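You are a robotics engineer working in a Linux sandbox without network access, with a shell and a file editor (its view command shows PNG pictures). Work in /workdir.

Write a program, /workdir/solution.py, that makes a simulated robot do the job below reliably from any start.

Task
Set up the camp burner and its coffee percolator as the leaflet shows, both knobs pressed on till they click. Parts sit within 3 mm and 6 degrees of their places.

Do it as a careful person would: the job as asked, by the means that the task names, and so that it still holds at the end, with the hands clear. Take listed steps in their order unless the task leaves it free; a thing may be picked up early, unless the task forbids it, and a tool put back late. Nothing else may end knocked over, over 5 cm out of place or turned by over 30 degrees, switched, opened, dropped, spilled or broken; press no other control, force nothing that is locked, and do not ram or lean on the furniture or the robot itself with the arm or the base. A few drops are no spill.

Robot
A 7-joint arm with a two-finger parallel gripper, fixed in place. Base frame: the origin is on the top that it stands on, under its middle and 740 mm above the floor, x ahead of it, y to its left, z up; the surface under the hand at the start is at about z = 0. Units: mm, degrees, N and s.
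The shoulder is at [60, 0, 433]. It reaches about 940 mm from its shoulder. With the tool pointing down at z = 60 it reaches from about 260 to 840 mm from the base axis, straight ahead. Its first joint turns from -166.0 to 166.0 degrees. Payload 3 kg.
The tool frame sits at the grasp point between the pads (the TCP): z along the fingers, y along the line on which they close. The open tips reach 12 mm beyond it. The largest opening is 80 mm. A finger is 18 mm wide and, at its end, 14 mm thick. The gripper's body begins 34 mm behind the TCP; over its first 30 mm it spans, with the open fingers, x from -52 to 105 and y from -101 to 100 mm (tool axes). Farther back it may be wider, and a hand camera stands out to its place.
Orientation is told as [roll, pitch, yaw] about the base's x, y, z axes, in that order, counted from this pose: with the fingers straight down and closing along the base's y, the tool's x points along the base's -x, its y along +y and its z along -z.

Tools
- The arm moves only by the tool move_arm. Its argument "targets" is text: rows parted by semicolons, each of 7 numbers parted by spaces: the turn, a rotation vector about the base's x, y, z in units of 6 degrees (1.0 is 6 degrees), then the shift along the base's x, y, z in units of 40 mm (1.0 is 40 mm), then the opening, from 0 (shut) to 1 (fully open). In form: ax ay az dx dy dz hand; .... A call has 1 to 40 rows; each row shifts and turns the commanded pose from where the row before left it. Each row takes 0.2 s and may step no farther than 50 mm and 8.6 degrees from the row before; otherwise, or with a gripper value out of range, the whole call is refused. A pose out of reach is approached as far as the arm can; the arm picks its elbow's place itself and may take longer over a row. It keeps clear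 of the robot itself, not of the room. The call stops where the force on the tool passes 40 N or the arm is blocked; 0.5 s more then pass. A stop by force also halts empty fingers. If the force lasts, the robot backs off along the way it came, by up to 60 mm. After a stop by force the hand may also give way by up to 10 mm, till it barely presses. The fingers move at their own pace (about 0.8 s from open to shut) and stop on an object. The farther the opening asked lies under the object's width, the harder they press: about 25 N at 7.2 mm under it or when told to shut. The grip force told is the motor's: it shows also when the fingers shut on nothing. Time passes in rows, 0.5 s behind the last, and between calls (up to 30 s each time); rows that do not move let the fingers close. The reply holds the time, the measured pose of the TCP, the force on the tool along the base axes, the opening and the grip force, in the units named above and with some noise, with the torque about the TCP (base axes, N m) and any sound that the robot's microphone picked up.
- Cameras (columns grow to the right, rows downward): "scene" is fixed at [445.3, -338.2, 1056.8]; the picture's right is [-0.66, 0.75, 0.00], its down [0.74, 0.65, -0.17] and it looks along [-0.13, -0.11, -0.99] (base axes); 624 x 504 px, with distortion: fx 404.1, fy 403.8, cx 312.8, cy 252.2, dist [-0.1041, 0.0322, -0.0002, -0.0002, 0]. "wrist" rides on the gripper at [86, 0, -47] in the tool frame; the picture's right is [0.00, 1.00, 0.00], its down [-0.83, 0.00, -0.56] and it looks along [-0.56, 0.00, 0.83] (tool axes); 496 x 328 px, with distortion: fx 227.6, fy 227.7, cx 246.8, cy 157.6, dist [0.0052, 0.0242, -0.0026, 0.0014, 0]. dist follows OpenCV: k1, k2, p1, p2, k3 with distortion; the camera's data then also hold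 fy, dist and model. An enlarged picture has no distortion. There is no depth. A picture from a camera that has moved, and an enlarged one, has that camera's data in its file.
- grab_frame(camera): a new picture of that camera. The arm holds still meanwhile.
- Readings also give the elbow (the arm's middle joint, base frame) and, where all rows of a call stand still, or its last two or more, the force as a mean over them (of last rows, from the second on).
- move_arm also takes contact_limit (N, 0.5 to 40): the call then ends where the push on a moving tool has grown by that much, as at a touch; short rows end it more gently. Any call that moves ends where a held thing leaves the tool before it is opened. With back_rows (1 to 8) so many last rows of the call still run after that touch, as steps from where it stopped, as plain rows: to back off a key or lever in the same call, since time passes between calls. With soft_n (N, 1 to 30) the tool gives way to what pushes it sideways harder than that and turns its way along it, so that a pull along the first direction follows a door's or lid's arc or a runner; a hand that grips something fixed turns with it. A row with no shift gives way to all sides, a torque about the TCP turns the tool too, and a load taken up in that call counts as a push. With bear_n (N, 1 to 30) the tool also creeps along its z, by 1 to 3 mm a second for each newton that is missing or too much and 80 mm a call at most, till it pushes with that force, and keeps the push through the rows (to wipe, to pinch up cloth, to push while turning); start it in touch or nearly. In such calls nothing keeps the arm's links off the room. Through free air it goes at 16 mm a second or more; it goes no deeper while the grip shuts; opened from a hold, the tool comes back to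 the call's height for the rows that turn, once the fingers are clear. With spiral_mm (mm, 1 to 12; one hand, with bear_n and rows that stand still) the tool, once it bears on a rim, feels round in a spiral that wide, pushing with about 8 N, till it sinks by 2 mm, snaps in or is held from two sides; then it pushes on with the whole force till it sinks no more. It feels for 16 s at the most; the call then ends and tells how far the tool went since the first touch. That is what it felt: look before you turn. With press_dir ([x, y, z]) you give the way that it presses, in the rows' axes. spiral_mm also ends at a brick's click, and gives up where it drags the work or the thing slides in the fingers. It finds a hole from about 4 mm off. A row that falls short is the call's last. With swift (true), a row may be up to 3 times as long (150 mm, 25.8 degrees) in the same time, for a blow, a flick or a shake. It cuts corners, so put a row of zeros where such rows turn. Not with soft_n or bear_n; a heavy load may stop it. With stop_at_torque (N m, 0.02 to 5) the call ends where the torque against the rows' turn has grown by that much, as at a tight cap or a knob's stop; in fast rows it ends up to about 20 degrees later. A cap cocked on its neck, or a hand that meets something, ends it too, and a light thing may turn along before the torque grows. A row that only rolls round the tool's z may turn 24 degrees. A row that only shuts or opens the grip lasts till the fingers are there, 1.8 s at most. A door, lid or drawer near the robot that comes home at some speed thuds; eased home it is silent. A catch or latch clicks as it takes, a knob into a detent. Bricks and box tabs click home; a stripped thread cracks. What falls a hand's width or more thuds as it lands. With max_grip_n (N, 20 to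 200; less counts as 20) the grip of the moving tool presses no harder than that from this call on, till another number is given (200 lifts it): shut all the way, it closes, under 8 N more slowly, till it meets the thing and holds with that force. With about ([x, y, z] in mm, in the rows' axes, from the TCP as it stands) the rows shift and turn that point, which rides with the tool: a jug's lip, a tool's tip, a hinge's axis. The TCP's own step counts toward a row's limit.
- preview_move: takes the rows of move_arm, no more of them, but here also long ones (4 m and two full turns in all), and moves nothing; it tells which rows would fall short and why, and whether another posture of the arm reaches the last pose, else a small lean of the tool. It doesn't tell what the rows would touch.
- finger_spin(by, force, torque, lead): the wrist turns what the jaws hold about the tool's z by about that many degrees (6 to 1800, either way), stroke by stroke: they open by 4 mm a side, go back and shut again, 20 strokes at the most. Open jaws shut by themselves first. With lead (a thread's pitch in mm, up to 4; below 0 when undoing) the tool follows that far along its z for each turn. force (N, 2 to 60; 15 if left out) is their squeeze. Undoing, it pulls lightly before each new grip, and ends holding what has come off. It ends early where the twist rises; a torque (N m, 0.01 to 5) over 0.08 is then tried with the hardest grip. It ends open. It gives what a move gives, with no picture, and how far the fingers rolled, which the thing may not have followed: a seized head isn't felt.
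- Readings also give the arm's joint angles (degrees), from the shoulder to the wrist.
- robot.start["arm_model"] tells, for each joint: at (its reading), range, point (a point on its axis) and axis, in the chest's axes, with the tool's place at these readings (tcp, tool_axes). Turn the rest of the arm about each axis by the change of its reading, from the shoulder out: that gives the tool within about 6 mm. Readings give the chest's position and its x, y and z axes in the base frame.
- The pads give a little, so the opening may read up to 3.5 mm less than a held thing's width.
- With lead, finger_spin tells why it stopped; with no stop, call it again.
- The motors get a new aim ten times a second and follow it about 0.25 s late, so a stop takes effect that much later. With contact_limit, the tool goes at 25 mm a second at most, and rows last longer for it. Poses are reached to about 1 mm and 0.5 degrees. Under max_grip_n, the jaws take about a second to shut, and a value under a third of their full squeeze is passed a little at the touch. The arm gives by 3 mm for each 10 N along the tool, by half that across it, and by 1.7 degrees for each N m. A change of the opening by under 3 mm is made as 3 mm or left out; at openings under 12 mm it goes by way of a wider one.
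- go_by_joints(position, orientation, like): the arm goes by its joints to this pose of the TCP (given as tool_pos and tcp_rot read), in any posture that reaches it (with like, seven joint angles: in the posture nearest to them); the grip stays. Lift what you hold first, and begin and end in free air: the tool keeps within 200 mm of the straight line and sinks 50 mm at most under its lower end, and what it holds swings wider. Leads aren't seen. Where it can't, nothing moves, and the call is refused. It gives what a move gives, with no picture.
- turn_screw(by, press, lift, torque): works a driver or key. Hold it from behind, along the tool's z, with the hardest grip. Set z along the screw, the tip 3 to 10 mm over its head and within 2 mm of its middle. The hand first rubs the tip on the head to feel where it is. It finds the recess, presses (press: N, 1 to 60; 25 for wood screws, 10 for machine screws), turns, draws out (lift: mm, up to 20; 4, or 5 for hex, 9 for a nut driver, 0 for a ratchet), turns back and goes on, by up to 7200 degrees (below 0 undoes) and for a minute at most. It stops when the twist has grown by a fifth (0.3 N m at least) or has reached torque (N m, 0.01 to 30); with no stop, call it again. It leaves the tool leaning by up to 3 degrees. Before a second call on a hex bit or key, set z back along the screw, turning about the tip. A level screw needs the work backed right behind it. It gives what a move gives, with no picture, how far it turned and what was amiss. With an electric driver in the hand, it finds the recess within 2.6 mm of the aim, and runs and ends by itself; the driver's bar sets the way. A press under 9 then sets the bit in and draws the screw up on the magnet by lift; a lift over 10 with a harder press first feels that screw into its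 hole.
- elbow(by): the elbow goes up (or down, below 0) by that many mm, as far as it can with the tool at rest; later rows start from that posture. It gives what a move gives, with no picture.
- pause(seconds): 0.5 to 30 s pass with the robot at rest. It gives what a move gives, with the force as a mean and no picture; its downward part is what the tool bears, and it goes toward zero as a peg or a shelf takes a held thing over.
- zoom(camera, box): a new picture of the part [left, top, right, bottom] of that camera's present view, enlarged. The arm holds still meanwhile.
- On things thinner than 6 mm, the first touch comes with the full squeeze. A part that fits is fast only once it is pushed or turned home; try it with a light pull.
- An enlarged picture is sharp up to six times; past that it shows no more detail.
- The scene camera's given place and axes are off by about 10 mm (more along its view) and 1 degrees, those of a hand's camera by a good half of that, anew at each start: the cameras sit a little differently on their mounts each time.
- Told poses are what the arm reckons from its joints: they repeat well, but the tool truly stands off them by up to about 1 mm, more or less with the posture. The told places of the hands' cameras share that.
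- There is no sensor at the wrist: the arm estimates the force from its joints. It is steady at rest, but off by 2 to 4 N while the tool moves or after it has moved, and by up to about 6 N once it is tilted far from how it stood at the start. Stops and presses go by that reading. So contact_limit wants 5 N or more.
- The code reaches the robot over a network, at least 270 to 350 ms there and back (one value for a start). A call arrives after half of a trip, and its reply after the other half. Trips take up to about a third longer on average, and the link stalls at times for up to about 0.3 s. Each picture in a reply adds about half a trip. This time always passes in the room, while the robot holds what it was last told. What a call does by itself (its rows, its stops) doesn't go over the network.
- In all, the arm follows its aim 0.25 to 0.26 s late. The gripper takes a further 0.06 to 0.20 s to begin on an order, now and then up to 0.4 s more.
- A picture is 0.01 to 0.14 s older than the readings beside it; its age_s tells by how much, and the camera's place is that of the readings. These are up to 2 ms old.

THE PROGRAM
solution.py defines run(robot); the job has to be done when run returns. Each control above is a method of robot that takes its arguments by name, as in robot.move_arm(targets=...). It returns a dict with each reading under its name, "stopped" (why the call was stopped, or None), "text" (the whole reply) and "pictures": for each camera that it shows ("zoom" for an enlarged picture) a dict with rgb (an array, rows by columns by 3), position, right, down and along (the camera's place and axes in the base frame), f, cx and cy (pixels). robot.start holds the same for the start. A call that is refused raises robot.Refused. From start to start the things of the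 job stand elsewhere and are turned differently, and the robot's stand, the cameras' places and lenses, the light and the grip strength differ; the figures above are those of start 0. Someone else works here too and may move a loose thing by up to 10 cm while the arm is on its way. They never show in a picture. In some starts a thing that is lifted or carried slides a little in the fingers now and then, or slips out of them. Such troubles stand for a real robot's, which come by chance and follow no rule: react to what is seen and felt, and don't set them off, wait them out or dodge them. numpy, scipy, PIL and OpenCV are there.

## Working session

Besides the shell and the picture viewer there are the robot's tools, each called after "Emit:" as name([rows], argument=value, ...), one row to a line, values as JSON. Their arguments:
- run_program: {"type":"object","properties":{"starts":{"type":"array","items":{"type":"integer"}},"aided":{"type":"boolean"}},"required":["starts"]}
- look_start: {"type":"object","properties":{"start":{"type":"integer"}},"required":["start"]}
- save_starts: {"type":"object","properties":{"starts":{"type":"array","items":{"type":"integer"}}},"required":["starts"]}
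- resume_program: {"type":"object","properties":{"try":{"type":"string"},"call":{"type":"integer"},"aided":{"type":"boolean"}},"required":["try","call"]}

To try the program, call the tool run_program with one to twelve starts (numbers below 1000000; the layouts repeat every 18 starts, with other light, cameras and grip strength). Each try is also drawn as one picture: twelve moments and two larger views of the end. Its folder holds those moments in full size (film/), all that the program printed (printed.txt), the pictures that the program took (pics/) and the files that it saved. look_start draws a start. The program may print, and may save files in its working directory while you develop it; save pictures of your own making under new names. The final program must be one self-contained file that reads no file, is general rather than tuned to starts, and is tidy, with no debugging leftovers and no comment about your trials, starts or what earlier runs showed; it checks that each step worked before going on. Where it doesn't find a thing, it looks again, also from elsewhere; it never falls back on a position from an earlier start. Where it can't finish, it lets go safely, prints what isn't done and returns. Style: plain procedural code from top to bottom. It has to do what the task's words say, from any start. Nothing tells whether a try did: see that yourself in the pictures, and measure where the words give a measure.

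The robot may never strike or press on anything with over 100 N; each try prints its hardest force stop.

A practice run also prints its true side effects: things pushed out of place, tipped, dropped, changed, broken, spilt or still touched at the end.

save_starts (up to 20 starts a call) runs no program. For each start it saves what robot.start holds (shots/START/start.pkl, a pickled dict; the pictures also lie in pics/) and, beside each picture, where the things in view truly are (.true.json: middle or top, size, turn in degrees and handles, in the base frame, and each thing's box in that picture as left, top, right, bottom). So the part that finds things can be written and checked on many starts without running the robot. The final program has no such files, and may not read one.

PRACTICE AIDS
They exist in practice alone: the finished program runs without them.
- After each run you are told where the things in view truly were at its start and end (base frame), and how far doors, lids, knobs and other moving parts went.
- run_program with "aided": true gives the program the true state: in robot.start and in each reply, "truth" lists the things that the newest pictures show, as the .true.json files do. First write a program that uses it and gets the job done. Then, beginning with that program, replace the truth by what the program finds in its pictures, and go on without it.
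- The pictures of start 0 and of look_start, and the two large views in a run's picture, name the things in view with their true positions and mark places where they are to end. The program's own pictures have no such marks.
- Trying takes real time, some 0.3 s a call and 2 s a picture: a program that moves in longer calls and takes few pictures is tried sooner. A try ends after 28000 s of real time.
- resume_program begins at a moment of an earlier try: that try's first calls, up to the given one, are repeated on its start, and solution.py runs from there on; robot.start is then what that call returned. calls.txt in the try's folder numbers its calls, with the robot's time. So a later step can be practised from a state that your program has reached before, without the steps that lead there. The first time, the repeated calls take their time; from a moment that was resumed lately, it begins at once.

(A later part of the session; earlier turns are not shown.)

```bash
cd /workdir && ls && wc -l src/* && cat src/a_geometry.py src/b_models.py
```

```text
build.py
dev
lg
mont.py
pics
resume.py
runs
shots
solution.py
src
start0
tmp
tools_sum.py
   95 src/a_geometry.py
  210 src/b_models.py
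  265 src/c_arm.py
  411 src/d_vision.py
  232 src/e_find.py
  478 src/f_job.py
 1691 total
"""Sets up the camp burner and its percolator.

Every thing is found by matching the edges of its shape in the hand camera's pictures.
Poses are 4 x 4 matrices in mm; a part's frame has its origin in the middle of its foot.
"""
from itertools import chain
from types import SimpleNamespace

import cv2
import numpy as np
from scipy.optimize import least_squares
from scipy.spatial import Delaunay, cKDTree
from scipy.spatial.transform import Rotation

S = SimpleNamespace()


# ---------------------------------------------------------------- geometry

def turn(x=0.0, y=0.0, z=0.0):
    pose = np.eye(4)
    pose[:3, :3] = Rotation.from_rotvec(np.radians([x, y, z])).as_matrix()
    return pose


def shift(x=0.0, y=0.0, z=0.0):
    pose = np.eye(4)
    pose[:3, 3] = x, y, z
    return pose


def shifted(poses, steps):
    """A stack of poses, each shifted by the step or by its own one."""
    result = poses.copy()
    result[:, :3, 3] += steps
    return result


def apply(pose, points):
    return np.asarray(points) @ pose[:3, :3].T + pose[:3, 3]


def unit(vectors):
    return vectors / np.maximum(np.linalg.norm(vectors, axis=-1, keepdims=True), 1e-9)


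def moved(pose, step):
    """The pose shifted by step[:3] and turned about its own origin by step[3:] (degrees)."""
    result = turn(*step[3:]) @ pose
    result[:3, 3] = pose[:3, 3] + step[:3]
    return result


def difference(start, end):
    """The step for which moved(start, step) is end; also for stacks of poses."""
    spin = Rotation.from_matrix(end[..., :3, :3] @ np.swapaxes(start[..., :3, :3], -1, -2))
    return np.concatenate([end[..., :3, 3] - start[..., :3, 3], np.degrees(spin.as_rotvec())], -1)


def distance(start, end):
    return np.linalg.norm(end[..., :3, 3] - start[..., :3, 3], axis=-1)


def tilt(pose):
    return np.degrees(np.arccos(np.clip(pose[..., 2, 2], -1, 1)))


def heading(pose):
    return np.degrees(np.arctan2(pose[1, 0] - pose[0, 1], pose[0, 0] + pose[1, 1]))


def upright(pose):
    return shift(*pose[:3, 3]) @ turn(z=heading(pose))


def lattice(xs, ys, zs):
    return np.stack(np.meshgrid(xs, ys, zs, indexing='ij'), -1).reshape(-1, 3).astype(float)


def spaced(start, end, spacing):
    """Evenly spread points along a segment, without its ends."""
    count = int(np.linalg.norm(end - start) / spacing + 0.63)
    return start + (np.arange(count)[:, None] + 0.5) / max(count, 1) * (end - start)


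def circle(radius, height, spacing):
    angles = np.linspace(0, 2 * np.pi, max(8, int(2 * np.pi * radius / spacing)), endpoint=False)
    return np.stack([radius * np.cos(angles), radius * np.sin(angles), np.full(len(angles), height)], 1)


def loop(corners):
    return list(zip(corners, np.roll(corners, -1, 0)))


DOWN = turn(y=180)


# ---------------------------------------------------------------- the shapes of the things

def stencil(polygon):
    """A polygon as a mask of quarter millimetres, shrunk by one of them."""
    low = polygon.min(0) - 1
    mask = np.zeros(np.ceil((polygon.max(0) + 1 - low) * 4).astype(int)[::-1], np.uint8)
    cv2.fillPoly(mask, [np.round((polygon - low) * 64).astype(np.int32)], 1, shift=4)
    return low, cv2.erode(mask, np.ones((3, 3), np.uint8)) > 0


def covers(solid, across, up):
    low, mask = solid['stencil']
    column = np.clip((across - low[0]) * 4 + 0.5, 0, mask.shape[1] - 1).astype(np.int32)
    row = np.clip((up - low[1]) * 4 + 0.5, 0, mask.shape[0] - 1).astype(np.int32)
    return mask[row, column]


def turned(profile, rims=(), walls=(), frame=np.eye(4)):
    """A round solid from (radius, height) pairs; rims numbers its sharp corners, walls the faces that outline it."""
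    profile = np.array(profile, float)
    filled = np.where([True, False] & (profile == 0), -1, profile)
    return dict(form='turned', corners=profile, rims=rims, walls=walls, frame=frame, stencil=stencil(filled))


def slab(polygon, half, frame=np.eye(4), drawn=True):
    """A flat solid from (x, z) corners that reaches half its thickness to either side."""
    polygon = np.array(polygon, float)
    front, back = np.insert(polygon, 1, half, 1), np.insert(polygon, 1, -half, 1)
    segments = loop(front) + loop(back) + list(zip(front, back)) if drawn else []
    return dict(form='slab', corners=polygon, half=half, segments=segments, frame=frame, stencil=stencil(polygon))


def block(x0, x1, half, z0, z1, frame=np.eye(4)):
    return slab([(x0, z0), (x1, z0), (x1, z1), (x0, z1)], half, frame, drawn=False)


def tube(path, radius):
    """Round rods from one (x, z) corner to the next."""
    return [turned([(0, 0), (radius, 0), (radius, np.hypot(*run)), (0, np.hypot(*run))], (), (1,),
                   shift(x, 0, z) @ turn(y=np.degrees(np.arctan2(*run))))
            for (x, z), run in zip(path, np.diff(path, axis=0))]


def creases(corners, frame=np.eye(4)):
    return dict(form='lines', segments=loop(np.array(corners, float)), frame=frame)


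def rectangle(half_x, half_y, height, frame=np.eye(4)):
    return creases(np.array([(-1, -1, 1), (1, -1, 1), (1, 1, 1), (-1, 1, 1)]) * [half_x, half_y, height], frame)


def placed(solids, frames):
    return [dict(solid, frame=frame @ solid['frame']) for frame in frames for solid in solids]


SLOTS = [turn(z=angle) @ shift(x=51) for angle in (90, 210, 330)]
VALVE = shift(y=-90)
SHEET = turn(x=60) @ shift(y=150)
HOLDERS = {'support 1': shift(y=50), 'support 2': shift(), 'support 3': shift(y=-50)}
RING = shift(-85, -40)
SHAPES = {
    'burner': [
        turned([(0, 0), (72, 0), (72, 18), (66, 32), (0, 32)]),
        turned([(14, 32), (14, 48), (10.75, 48), (9.45, 46.5), (9.45, 32)], (1, 2, 3)),
        turned([(0, 24), (7, 24), (7, 26), (2.5, 26), (2.5, 36), (0, 36)], (2,), (3,), VALVE),
        block(-16, 16, 19, 0, 24, shift(y=-89)),
        *[block(-12, 12, 6.5, 32, 48, slot) for slot in SLOTS],
        *[rectangle(*half, 48, slot) for slot in SLOTS for half in ((12, 6.5), (9.85, 3.85))]],
    'gas knob': [turned([(0, 9), (3.6, 9), (3.6, 0), (14, 0), (14, 14), (12, 16), (0, 16)], (2, 3, 4, 5), (3,))],
    'burner head': [turned([(0, 0), (7.6, 0), (9, 1.4), (9, 13), (24, 16), (24, 26), (18.4, 26), (16.9, 24.3),
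                            (16.9, 19), (0, 19)], (1, 4, 5, 6, 7, 8), (2, 4))],
    'burner cap': [turned([(0, 0), (15, 0), (16, 1), (16, 6), (25, 6), (25, 13.7), (22, 16), (0, 16)], (1, 4), (4, 5))],
    'support': [slab([(-8, 0), (8, 0), (8, 54), (3, 54), (-1.5, 44), (-23, 44), (-23, 39), (-8, 30)], 2)],
    'pot': [
        turned([(0, 0), (47.6, 0), (43, 120), (41.2, 120), (40, 118.5), (44.6, 4), (31, 4), (31, 10), (28.2, 10),
                (25.7, 7), (25.7, 4), (0, 4)], (1, 2, 4), (1,)),
        *tube([(43, 104), (70, 104), (78, 95.5), (78, 51.5), (46, 35)], 4.5),
        slab([(-43, 116), (-60, 117), (-45, 92)], 4, drawn=False),
        creases([(-41, 11, 117), (-62.3, 0, 119), (-41, -11, 117)])],
    'pump stem': [turned([(0, 0), (25, 0), (25, 3), (3.5, 13.5), (3.5, 62), (8, 62), (8, 65), (3.5, 65), (3.5, 119),
                          (2.5, 120), (0, 120)], (1, 2, 6, 9), (3, 7))],
    'stem foot': [turned([(0, 0), (25, 0), (25, 3), (0, 15)], (1, 2))],
    'basket': [turned([(3.9, 0), (35, 0), (35, 38), (32.4, 38), (32.4, 2), (7, 2), (7, 36), (5.2, 36), (3.9, 34.7)],
                      (1, 2, 3, 6, 7), (1, 5))],
    'spreader plate': [turned([(3.9, 0), (35, 0), (35, 2.5), (8.5, 2.5), (8.5, 12), (5.4, 12), (3.9, 10.5)],
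                              (1, 2, 3, 4, 5), (3,))],
    'lid': [turned([(9.8, 6), (12.7, 6), (35.6, 6), (35.6, 0), (38, 0), (39, 1), (39, 6), (45, 6), (45, 8.5), (12.9, 10),
                    (12.9, 20.5), (12, 22), (9.8, 22)], (0, 1, 3, 7, 8, 11, 12), (9,))],
    'lid knob': [turned([(0, 12), (13.2, 12), (13.2, 0), (17.6, 0), (17.6, 13), (16, 20), (12, 24), (5, 26), (0, 26)],
                        (2, 3, 4), (3, 4))],
    'holder': [block(-13.2, 13.2, 7.2, 0, 15), rectangle(13.2, 7.2, 15)],
    'stand': [block(-260, 90, 203, 75, 100, shift(y=72))],
    'robot': [turned([(0, 100), (95, 100), (95, 480), (0, 480)]), block(-160, 0, 95, 100, 150)],
    'leaflet': [
        slab([(-150, 0), (150, 0), (0, -130)], 210, SHEET @ turn(z=90), drawn=False),
        rectangle(210, 150, 0, SHEET)],
}
SHAPES['rack'] = [turned([(9.6, 0), (17, 0), (17, 15), (9.6, 15)], (2, 3), (1,), RING),
                  *placed(SHAPES['holder'], HOLDERS.values())]
SHAPES['knobbed lid'] = SHAPES['lid'] + placed(SHAPES['lid knob'], [shift(z=10)])
SHAPES['full rack'] = SHAPES['rack'] + placed(SHAPES['support'], HOLDERS.values())


def surface(solids, spacing):
    """Points spread over the faces of solids."""
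    points = []
    for solid in solids:
        if solid['form'] == 'lines':
            continue
        rim = np.vstack([solid['corners']] + [spaced(a, b, spacing) for a, b in loop(solid['corners'])])
        if solid['form'] == 'turned':
            own = np.vstack([circle(radius, height, spacing) for radius, height in rim])
        else:
            half, low, high = solid['half'], rim.min(0), rim.max(0)
            faces = lattice(np.arange(low[0], high[0], spacing), [-half, half], np.arange(low[1], high[1], spacing))
            own = np.vstack([faces[covers(solid, faces[:, 0], faces[:, 2])]]
                            + [np.insert(rim, 1, y, 1) for y in np.linspace(-half, half, int(2 * half / spacing) + 2)])
        points.append(apply(solid['frame'], own))
    return np.vstack(points)


def outline(solids, eye, spacing):
    """Points and directions of the edges that solids may show to an eye."""
    points, directions = [], []
    for solid in solids:
        segments, pieces = list(solid.get('segments', [])), []
        if solid['form'] == 'turned':
            x, y, z = own_eye = apply(np.linalg.inv(solid['frame']), eye)
            for index in {wall + end for wall in solid['walls'] for end in (0, 1)} - set(solid['rims']):
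                ring = circle(*solid['corners'][index], spacing)
                sight = own_eye - ring
                outward = (sight * unit(ring * [1, 1, 0])).sum(1)
                below, above = (rise * outward - run * sight[:, 2] > 0
                                for run, rise in np.diff(solid['corners'][index - 1:index + 2], axis=0))
                pieces.append((ring[below != above], unit(np.cross([0, 0, 1], ring[below != above]))))
            for index in solid['rims']:
                ring = circle(*solid['corners'][index], spacing)
                pieces.append((ring, unit(np.cross([0, 0, 1], ring))))
            for index in solid['walls']:
                (r0, z0), (r1, z1) = solid['corners'][index:index + 2]
                cosine = (r0 + (r1 - r0) * (z - z0) / (z1 - z0)) / max(np.hypot(x, y), 1e-9)
                for angle in np.arctan2(y, x) + np.array([1, -1]) * np.arccos(cosine) if abs(cosine) < 1 else []:
                    c, s = np.cos(angle), np.sin(angle)
                    segments.append(np.array([[r0 * c, r0 * s, z0], [r1 * c, r1 * s, z1]]))
        for start, end in segments:
            line = spaced(start, end, spacing)
            pieces.append((line, np.tile(unit(end - start), (len(line), 1))))
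        for own, along in pieces:
            points.append(apply(solid['frame'], own))
            directions.append(along @ solid['frame'][:3, :3].T)
    return np.vstack(points), np.vstack(directions)


RAY = np.concatenate([np.arange(0.3, 6, 0.45), np.arange(6, 40, 1.0), np.arange(40, 260, 2.0),
                      np.arange(260, 500, 10.0)]).astype(np.float32)


def hidden(solids, pose, points, eye):
    """Which points the solids, standing at a pose, hide from an eye."""
    rays, lengths = unit(eye - points), np.linalg.norm(eye - points, axis=1, keepdims=True)
    result = np.zeros(len(points), bool)
    for solid in solids:
        if solid['form'] == 'lines':
            continue
        inverse = np.linalg.inv(pose @ solid['frame'])
        starts, ways = apply(inverse, points), rays @ inverse[:3, :3].T
        ahead = np.maximum(-(starts * ways).sum(1, keepdims=True), 0)
        size = np.hypot(np.linalg.norm(solid['corners'], axis=1).max(), solid.get('half', 0))
        near = np.flatnonzero((np.linalg.norm(starts + ahead * ways, axis=1) < size) & ~result)
        skipped = np.maximum(ahead - size, 0)
        starts, before_eye = starts + skipped * ways, RAY < (lengths - skipped)[near]
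        x, y, z = [starts[near, i, None].astype(np.float32) + ways[near, i, None].astype(np.float32) * RAY
                   for i in range(3)]
        if solid['form'] == 'turned':
            result[near] = (covers(solid, np.hypot(x, y), z) & before_eye).any(1)
        else:
            result[near] = (covers(solid, x, z) & (np.abs(y) < solid['half'] - 0.2) & before_eye).any(1)
    return result


def kind(name):
    return name.rstrip(' 0123456789')


LARGE = ('stand', 'robot', 'leaflet')
SKINS = {name: surface(solids, 12 if name in LARGE else 6) for name, solids in SHAPES.items()}
SKINS['full rack'] = SKINS['full rack'][SKINS['full rack'][:, 2] > 17]
CENTRES = {name: (skin.min(0) + skin.max(0)) / 2 * [name == 'support', 0, 1] for name, skin in SKINS.items()}
SIZES = {name: np.linalg.norm(skin - CENTRES[name], axis=1).max() for name, skin in SKINS.items()}
RADII = {name: np.hypot(*skin[skin[:, 2] < skin[:, 2].min() + 25, :2].T).max() for name, skin in SKINS.items()}


def skin_of(name, pose):
    return apply(pose, SKINS[kind(name)])


def middle_of(name, pose):
    return apply(pose, CENTRES[kind(name)])


def astray(pose):
    """Whether a thing doesn't simply stand on the table or a board."""
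    return tilt(pose) > 26 or pose[2, 3] > 14


def solids_of(name, pose):
    """A thing's solids; a support that stands on the board has its holder round it."""
    return SHAPES[kind(name)] + (SHAPES['holder'] if kind(name) == 'support' and not astray(pose) else [])
```

```bash
cd /workdir && cat src/c_arm.py
```

```text
# ---------------------------------------------------------------- the arm's reach and room

# Boxes round the hand in the tool's axes: x from, x to, half width, z from, z to.
HAND = [(-21, 21, 101, -110, -34), (-52, -20, 15, -84, -45), (20, 113, 14, -110, -60), (80, 105, 14, -60, -48),
        (-35, 35, 88, -152, -110), (-46, 46, 46, -260, -110)]
# Boxes round a finger: half its breadth, its thickness from the pad outward, z from, z to.
FINGER = [(9, 14.5, -5.5, 12), (10, 18.5, -10, -5.5), (10, 20.5, -14, -10), (10.5, 22.5, -18, -14),
          (10.5, 24.5, -34, -18)]
BOARD = 8.0
ROOMY = 30.0


def read_arm(start):
    model, chest = start['arm_model'], np.array(start['chest position'])
    S.rest, S.limits = np.radians(model['at']), np.radians(model['range'])
    S.pivots, S.axes = np.array(model['point']) + chest, unit(np.array(model['axis']))
    S.rest_tool = shift(*(model['tcp'] + chest))
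    S.rest_tool[:3, :3] = Rotation.from_matrix(np.array(model['tool_axes']).T).as_matrix()
    S.base = S.pivots[0] * [1, 1, 0]
    S.things = {'stand': shift(*S.base), 'robot': shift(*S.base)}


def forward(joints):
    """Tool poses, joint places and joint axes for rows of joint angles."""
    reached = np.tile(np.eye(4), (len(joints), 1, 1))
    link = reached.copy()
    places, axes = [], []
    for angles, pivot, axis in zip((joints - S.rest).T, S.pivots, S.axes):
        places.append(reached[:, :3, :3] @ pivot + reached[:, :3, 3])
        axes.append(reached[:, :3, :3] @ axis)
        link[:, :3, :3] = Rotation.from_rotvec(np.outer(angles, axis)).as_matrix()
        link[:, :3, 3] = pivot - link[:, :3, :3] @ pivot
        reached = reached @ link
    return reached @ S.rest_tool, np.stack(places, 1), np.stack(axes, 1)


def solve(tools, joints=None):
    """Joint angles for tool poses, elbow up or near the given ones, and by how many mm they miss."""
    low, high = S.limits[:, 0] + 0.05, S.limits[:, 1] - 0.05
    low[3] = 0.66
    if joints is None:
        joints = np.tile([0, 0.5, 0, 2.1, 0, 0.55, 0], (len(tools), 1))
        joints[:, 0] = np.arctan2(tools[:, 1, 3] - S.base[1], tools[:, 0, 3] - S.base[0])
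        middle = S.limits[6].mean()
        spin = joints[:, 0] - np.arctan2(-tools[:, 0, 1], tools[:, 1, 1])
        joints[:, 6] = (spin - middle + np.pi) % (2 * np.pi) - np.pi + middle
    joints = np.clip(np.broadcast_to(joints, (len(tools), 7)), low, high)
    ease = np.array([1, 1, 0.5, 1, 0.6, 1, 1])
    for _ in range(30):
        reached, places, axes = forward(joints)
        error = difference(reached, tools) * np.repeat([1 / 300, np.pi / 180], 3)
        effect = np.concatenate([np.cross(axes, reached[:, None, :3, 3] - places) / 300, axes], 2) * ease[:, None]
        effort = np.linalg.solve(effect.transpose(0, 2, 1) @ effect + 1e-3 * np.eye(6), error[:, :, None])
        step = (effect @ effort)[:, :, 0] * ease
        joints = np.clip(joints + step / np.maximum(1, np.abs(step).max(1, keepdims=True) / 0.3), low, high)
    return joints, 300 * np.linalg.norm(error, axis=1)


def strain(joints):
    """A cost for postures near the joints' limits or with a swung elbow."""
    spare = np.degrees(np.minimum(joints - S.limits[:, 0], S.limits[:, 1] - joints))
    spare[:, 3] = np.minimum(spare[:, 3], np.degrees(joints[:, 3]) - 36)
    return (np.clip(1 - spare / [15, 15, 15, 12, 15, 12, 25], 0, 1) ** 2).sum(1) * 3 + joints[:, 2] ** 2


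def obstacles(without=()):
    """Points on everything that is known to stand in the room."""
    return np.vstack([skin_of(name, pose) for name, pose in S.things.items() if name not in without])


def hand_room(tools, width, points):
    """The gap between the hand at each pose and the points."""
    boxes = [(x0, x1, -half, half, z0, z1) for x0, x1, half, z0, z1 in HAND]
    boxes += [(-half, half, width / 2, width / 2 + thick, z0, z1) for half, thick, z0, z1 in FINGER]
    room = np.full(len(tools), ROOMY)
    points = points.astype(np.float32)
    for index, tool in enumerate(tools.astype(np.float32)):
        x, y, z = tool[:3, :3].T @ (points - tool[:3, 3]).T
        near = (x > -52 - ROOMY) & (x < 113 + ROOMY) & (np.abs(y) < 101 + ROOMY) & (z < 12 + ROOMY) & (z > -290)
        if near.any():
            own = np.stack([x[near], np.abs(y[near]), z[near]])
            limits = np.array(boxes, np.float32).reshape(-1, 3, 2, 1)
            outside = np.maximum(np.maximum(limits[:, :, 0] - own, own - limits[:, :, 1]), 0)
            room[index] = min(ROOMY, np.sqrt((outside ** 2).sum(1).min()))
    return room


def floor_room(tools, wood=None):
    """The gap between the hand's body and the boards, which lie anywhere unless points of their wood are given."""
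    corners = np.vstack([lattice((x0, x1), (-half, half), (z0, z1)) for x0, x1, half, z0, z1 in HAND])
    corners = corners @ tools[:, :3, :3].transpose(0, 2, 1) + tools[:, None, :3, 3]
    over_wood = True if wood is None else cKDTree(wood[:, :2]).query(corners[..., :2])[0] < 25
    return (corners[..., 2] - BOARD * over_wood).min(1)


def tip_height(tools, width):
    tips = lattice((-9, 9), np.array([-1, 1]) * (width / 2 + 14.5), [12])
    return (tools[:, 2, :3] @ tips.T).min(1) + tools[:, 2, 3]


def arm_room(joints):
    """The gap between the forearm and the boards or the things that stand high."""
    points = obstacles(['robot', S.held])
    points = points[points[:, 2] > 95]
    _, places, axes = forward(joints)
    elbow, wrist, across = places[:, 3], places[:, 5], axes[:, 5]
    back = axes[:, 4] * np.sign((axes[:, 4] * (elbow - wrist)).sum(1, keepdims=True))
    balls = [wrist + length * back for length in range(0, 381, 38)] + [elbow]
    balls += [wrist + length * back + side * across for length in (0, 45, 90, 135) for side in (-72, -36, 36, 72)]
    balls = np.stack(balls, 1)
    return np.minimum(cKDTree(points).query(balls)[0], balls[..., 2] - BOARD).min(1) - 60


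def load_room(tools, points):
    """The gap between the held part and the points or the boards."""
    skin = SKINS[kind(S.held)]
    tree, size = cKDTree(skin), np.linalg.norm(skin, axis=1).max() + ROOMY
    room = []
    for pose in tools @ S.grip:
        near = apply(np.linalg.inv(pose), points[np.linalg.norm(points - pose[:3, 3], axis=1) < size])
        gap = max(tree.query(near, distance_upper_bound=ROOMY)[0].min(initial=ROOMY) - 3, 0)
        room.append(min(gap, apply(pose, skin)[:, 2].min() - BOARD))
    return np.array(room)


def free_room(tools, joints):
    """The least gap round the arm, the hand and what it holds, in free air."""
    points = obstacles([S.held])
    gaps = [hand_room(tools, S.width, points), floor_room(tools), arm_room(joints), tools[:, 2, 3] - 15 - BOARD]
    return np.min(gaps + ([load_room(tools, points)] if S.held else []), 0)


# ---------------------------------------------------------------- moving

def take_readings(reply):
    S.tool = shift(*reply['tool_pos'])
    S.tool[:3, :3] = Rotation.from_euler('xyz', reply['tcp_rot'], degrees=True).as_matrix() @ DOWN[:3, :3]
    S.joints, S.width = np.radians(reply['joint angles']), reply['gripper_width']
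    S.force = np.array(reply['ft_force'])  #dev
    S.clicked = S.clicked or 'snap' in reply['text'] or 'click' in reply['text']
    if reply['stopped'] or np.abs(difference(S.tool, S.aim)).max() > 10:
        S.aim = S.tool
    return not reply['stopped']


def as_rows(poses):
    steps = difference(np.array([S.aim, *poses[:-1]]), np.array(poses))
    return ';'.join(' '.join(f'{value:.5f}' for value in (*step[3:] / 6, *step[:3] / 40, S.opening / 80))
                    for step in steps)


def follow(poses, **options):
    """Runs one row to each pose; False if the arm was stopped or fell short."""
    for first in range(0, len(poses), 40):
        part = poses[first:first + 40]
        rows = as_rows(part)
        S.aim = part[-1]
        if not take_readings(S.robot.move_arm(targets=rows, **options)) or S.aim is S.tool:
            return False
    return True


def line(start, end, pace):
    step = difference(start, end)
    count = int(max(np.linalg.norm(step[:3]), np.linalg.norm(step[3:]) * 4) / pace) + 1
    return [moved(start, step * (index + 1) / count) for index in range(count)]


def glide(goal, pace=8.0):
    """A short straight move, and a moment for the arm to come to rest."""
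    return follow(line(S.aim, goal, pace) + [goal] * 2)


def feel(goal, limit=6.0, pace=3.0):
    """A slow straight move that ends at a touch; False if it touched."""
    return follow(line(S.aim, goal, pace), contact_limit=limit)


def rise(height):
    return glide(shift(z=height) @ S.aim, 6)


def set_opening(width):
    S.opening = float(np.clip(width, 0, 80))
    return follow([S.aim])


def way_out(tool, joints):
    """The tool pose, at the given one or a little to a side, from which the way up is the most roomy."""
    scores, aside = [], np.vstack([np.zeros(3), circle(25, 0, 18), circle(50, 0, 30)])
    for step in aside:
        way = np.array([shift(*step * share + [0, 0, height]) @ tool
                        for share, height in ((0, 0), (0.3, 0), (0.6, 0), (1, 0), (1, 30), (1, 60), (1, 100), (1, 140))])
        reached, miss = solve(way, joints)
        room = np.minimum(free_room(way, reached), 20)
        scores.append(room.mean() + 3 * room[1:].min() - np.linalg.norm(step) / 20 - miss[3])
    return shift(*aside[np.argmax(scores)]) @ tool


def routes(goal):
    """Joint paths to a tool pose: the direct one, then over ever higher points, at last with steps to the side."""
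    ends = np.array([S.tool, goal])
    start, ((end,), (miss,)) = S.joints, solve(goal[None])
    if miss > 0.5:
        return
    yield [start, end]
    for aside in (False, True):
        feet = np.array([way_out(S.tool, start), way_out(goal, end)]) if aside else ends
        outward = feet[:, :3, 3] * [1, 1, 0] - S.base
        for level in np.arange(ends[:, 2, 3].min() + 25, ends[:, 2, 3].max() + 300, 30):
            for pull in (0, 0.35, 0.8):
                tops = feet.copy()
                tops[:, 2, 3] = np.maximum(tops[:, 2, 3], level)
                tops[:, :3, 3] += pull * (unit(outward) * 470 - outward)
                up, down = (solve(np.array([foot, *line(foot, top, 50)]), joints)[0]
                            for foot, top, joints in zip(feet, tops, (start, end)))
                yield [start, *up, *down[::-1], end]


def plan_route(goal):
    """The lowest route that keeps its distance from everything, as poses one row apart; else None."""
    best, best_lack = None, 12.0
    for corners in routes(goal):
        joints = np.vstack([np.linspace(a, b, int(np.abs(b - a).max() / 0.02) + 2)
                            for a, b in zip(corners, corners[1:])])
        tools = forward(joints)[0]
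        steps = difference(tools[:-1], tools[1:])
        gone = np.cumsum([0, *np.maximum(np.linalg.norm(steps[:, :3], axis=1), 3 * np.linalg.norm(steps[:, 3:], axis=1))])
        marks = np.linspace(0, gone[-1], int(gone[-1] / 10) + 2)
        joints = np.stack([np.interp(marks, gone, column) for column in joints.T], 1)
        tools = forward(joints)[0]
        room = free_room(tools, joints)
        wanted = np.minimum(10 if S.tight else 20, np.minimum(room[0] + 0.15 * marks, room[-1] + 0.15 * marks[::-1]))
        lack = np.max(np.where(wanted - room > np.maximum(0.5 * wanted, 2.5), 99, wanted - room))
        if lack < best_lack - 1:
            best, best_lack = (tools, room), lack
        if lack < 1:
            break
    if best is None:
        return None
    tools, room = best
    offsets = np.linspace(difference(tools[0], S.aim), difference(tools[-1], goal), len(tools))
    tools = [moved(tool, offset) for tool, offset in zip(tools, offsets)]
    poses, index = [], 0
    while index < len(tools) - 1:
        in_the_open = 1 < index < len(tools) - 4 and room[index:index + 4].min() > 18
        index += 2 if in_the_open else 1
        poses.append(tools[index])
    return poses + [goal] * 2


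def travel(goal):
    """Takes the hand through free air to a tool pose; False if it didn't get there."""
    for _ in range(2):
        poses = plan_route(goal)
        note('travel', goal[:3, 3].round(), poses and len(poses))  #dev
        if poses is None or not follow(poses):
            return False
        miss = difference(S.tool, goal)
        if np.abs(miss).max() < 2:
            return True
        S.aim = S.tool
    return False
```

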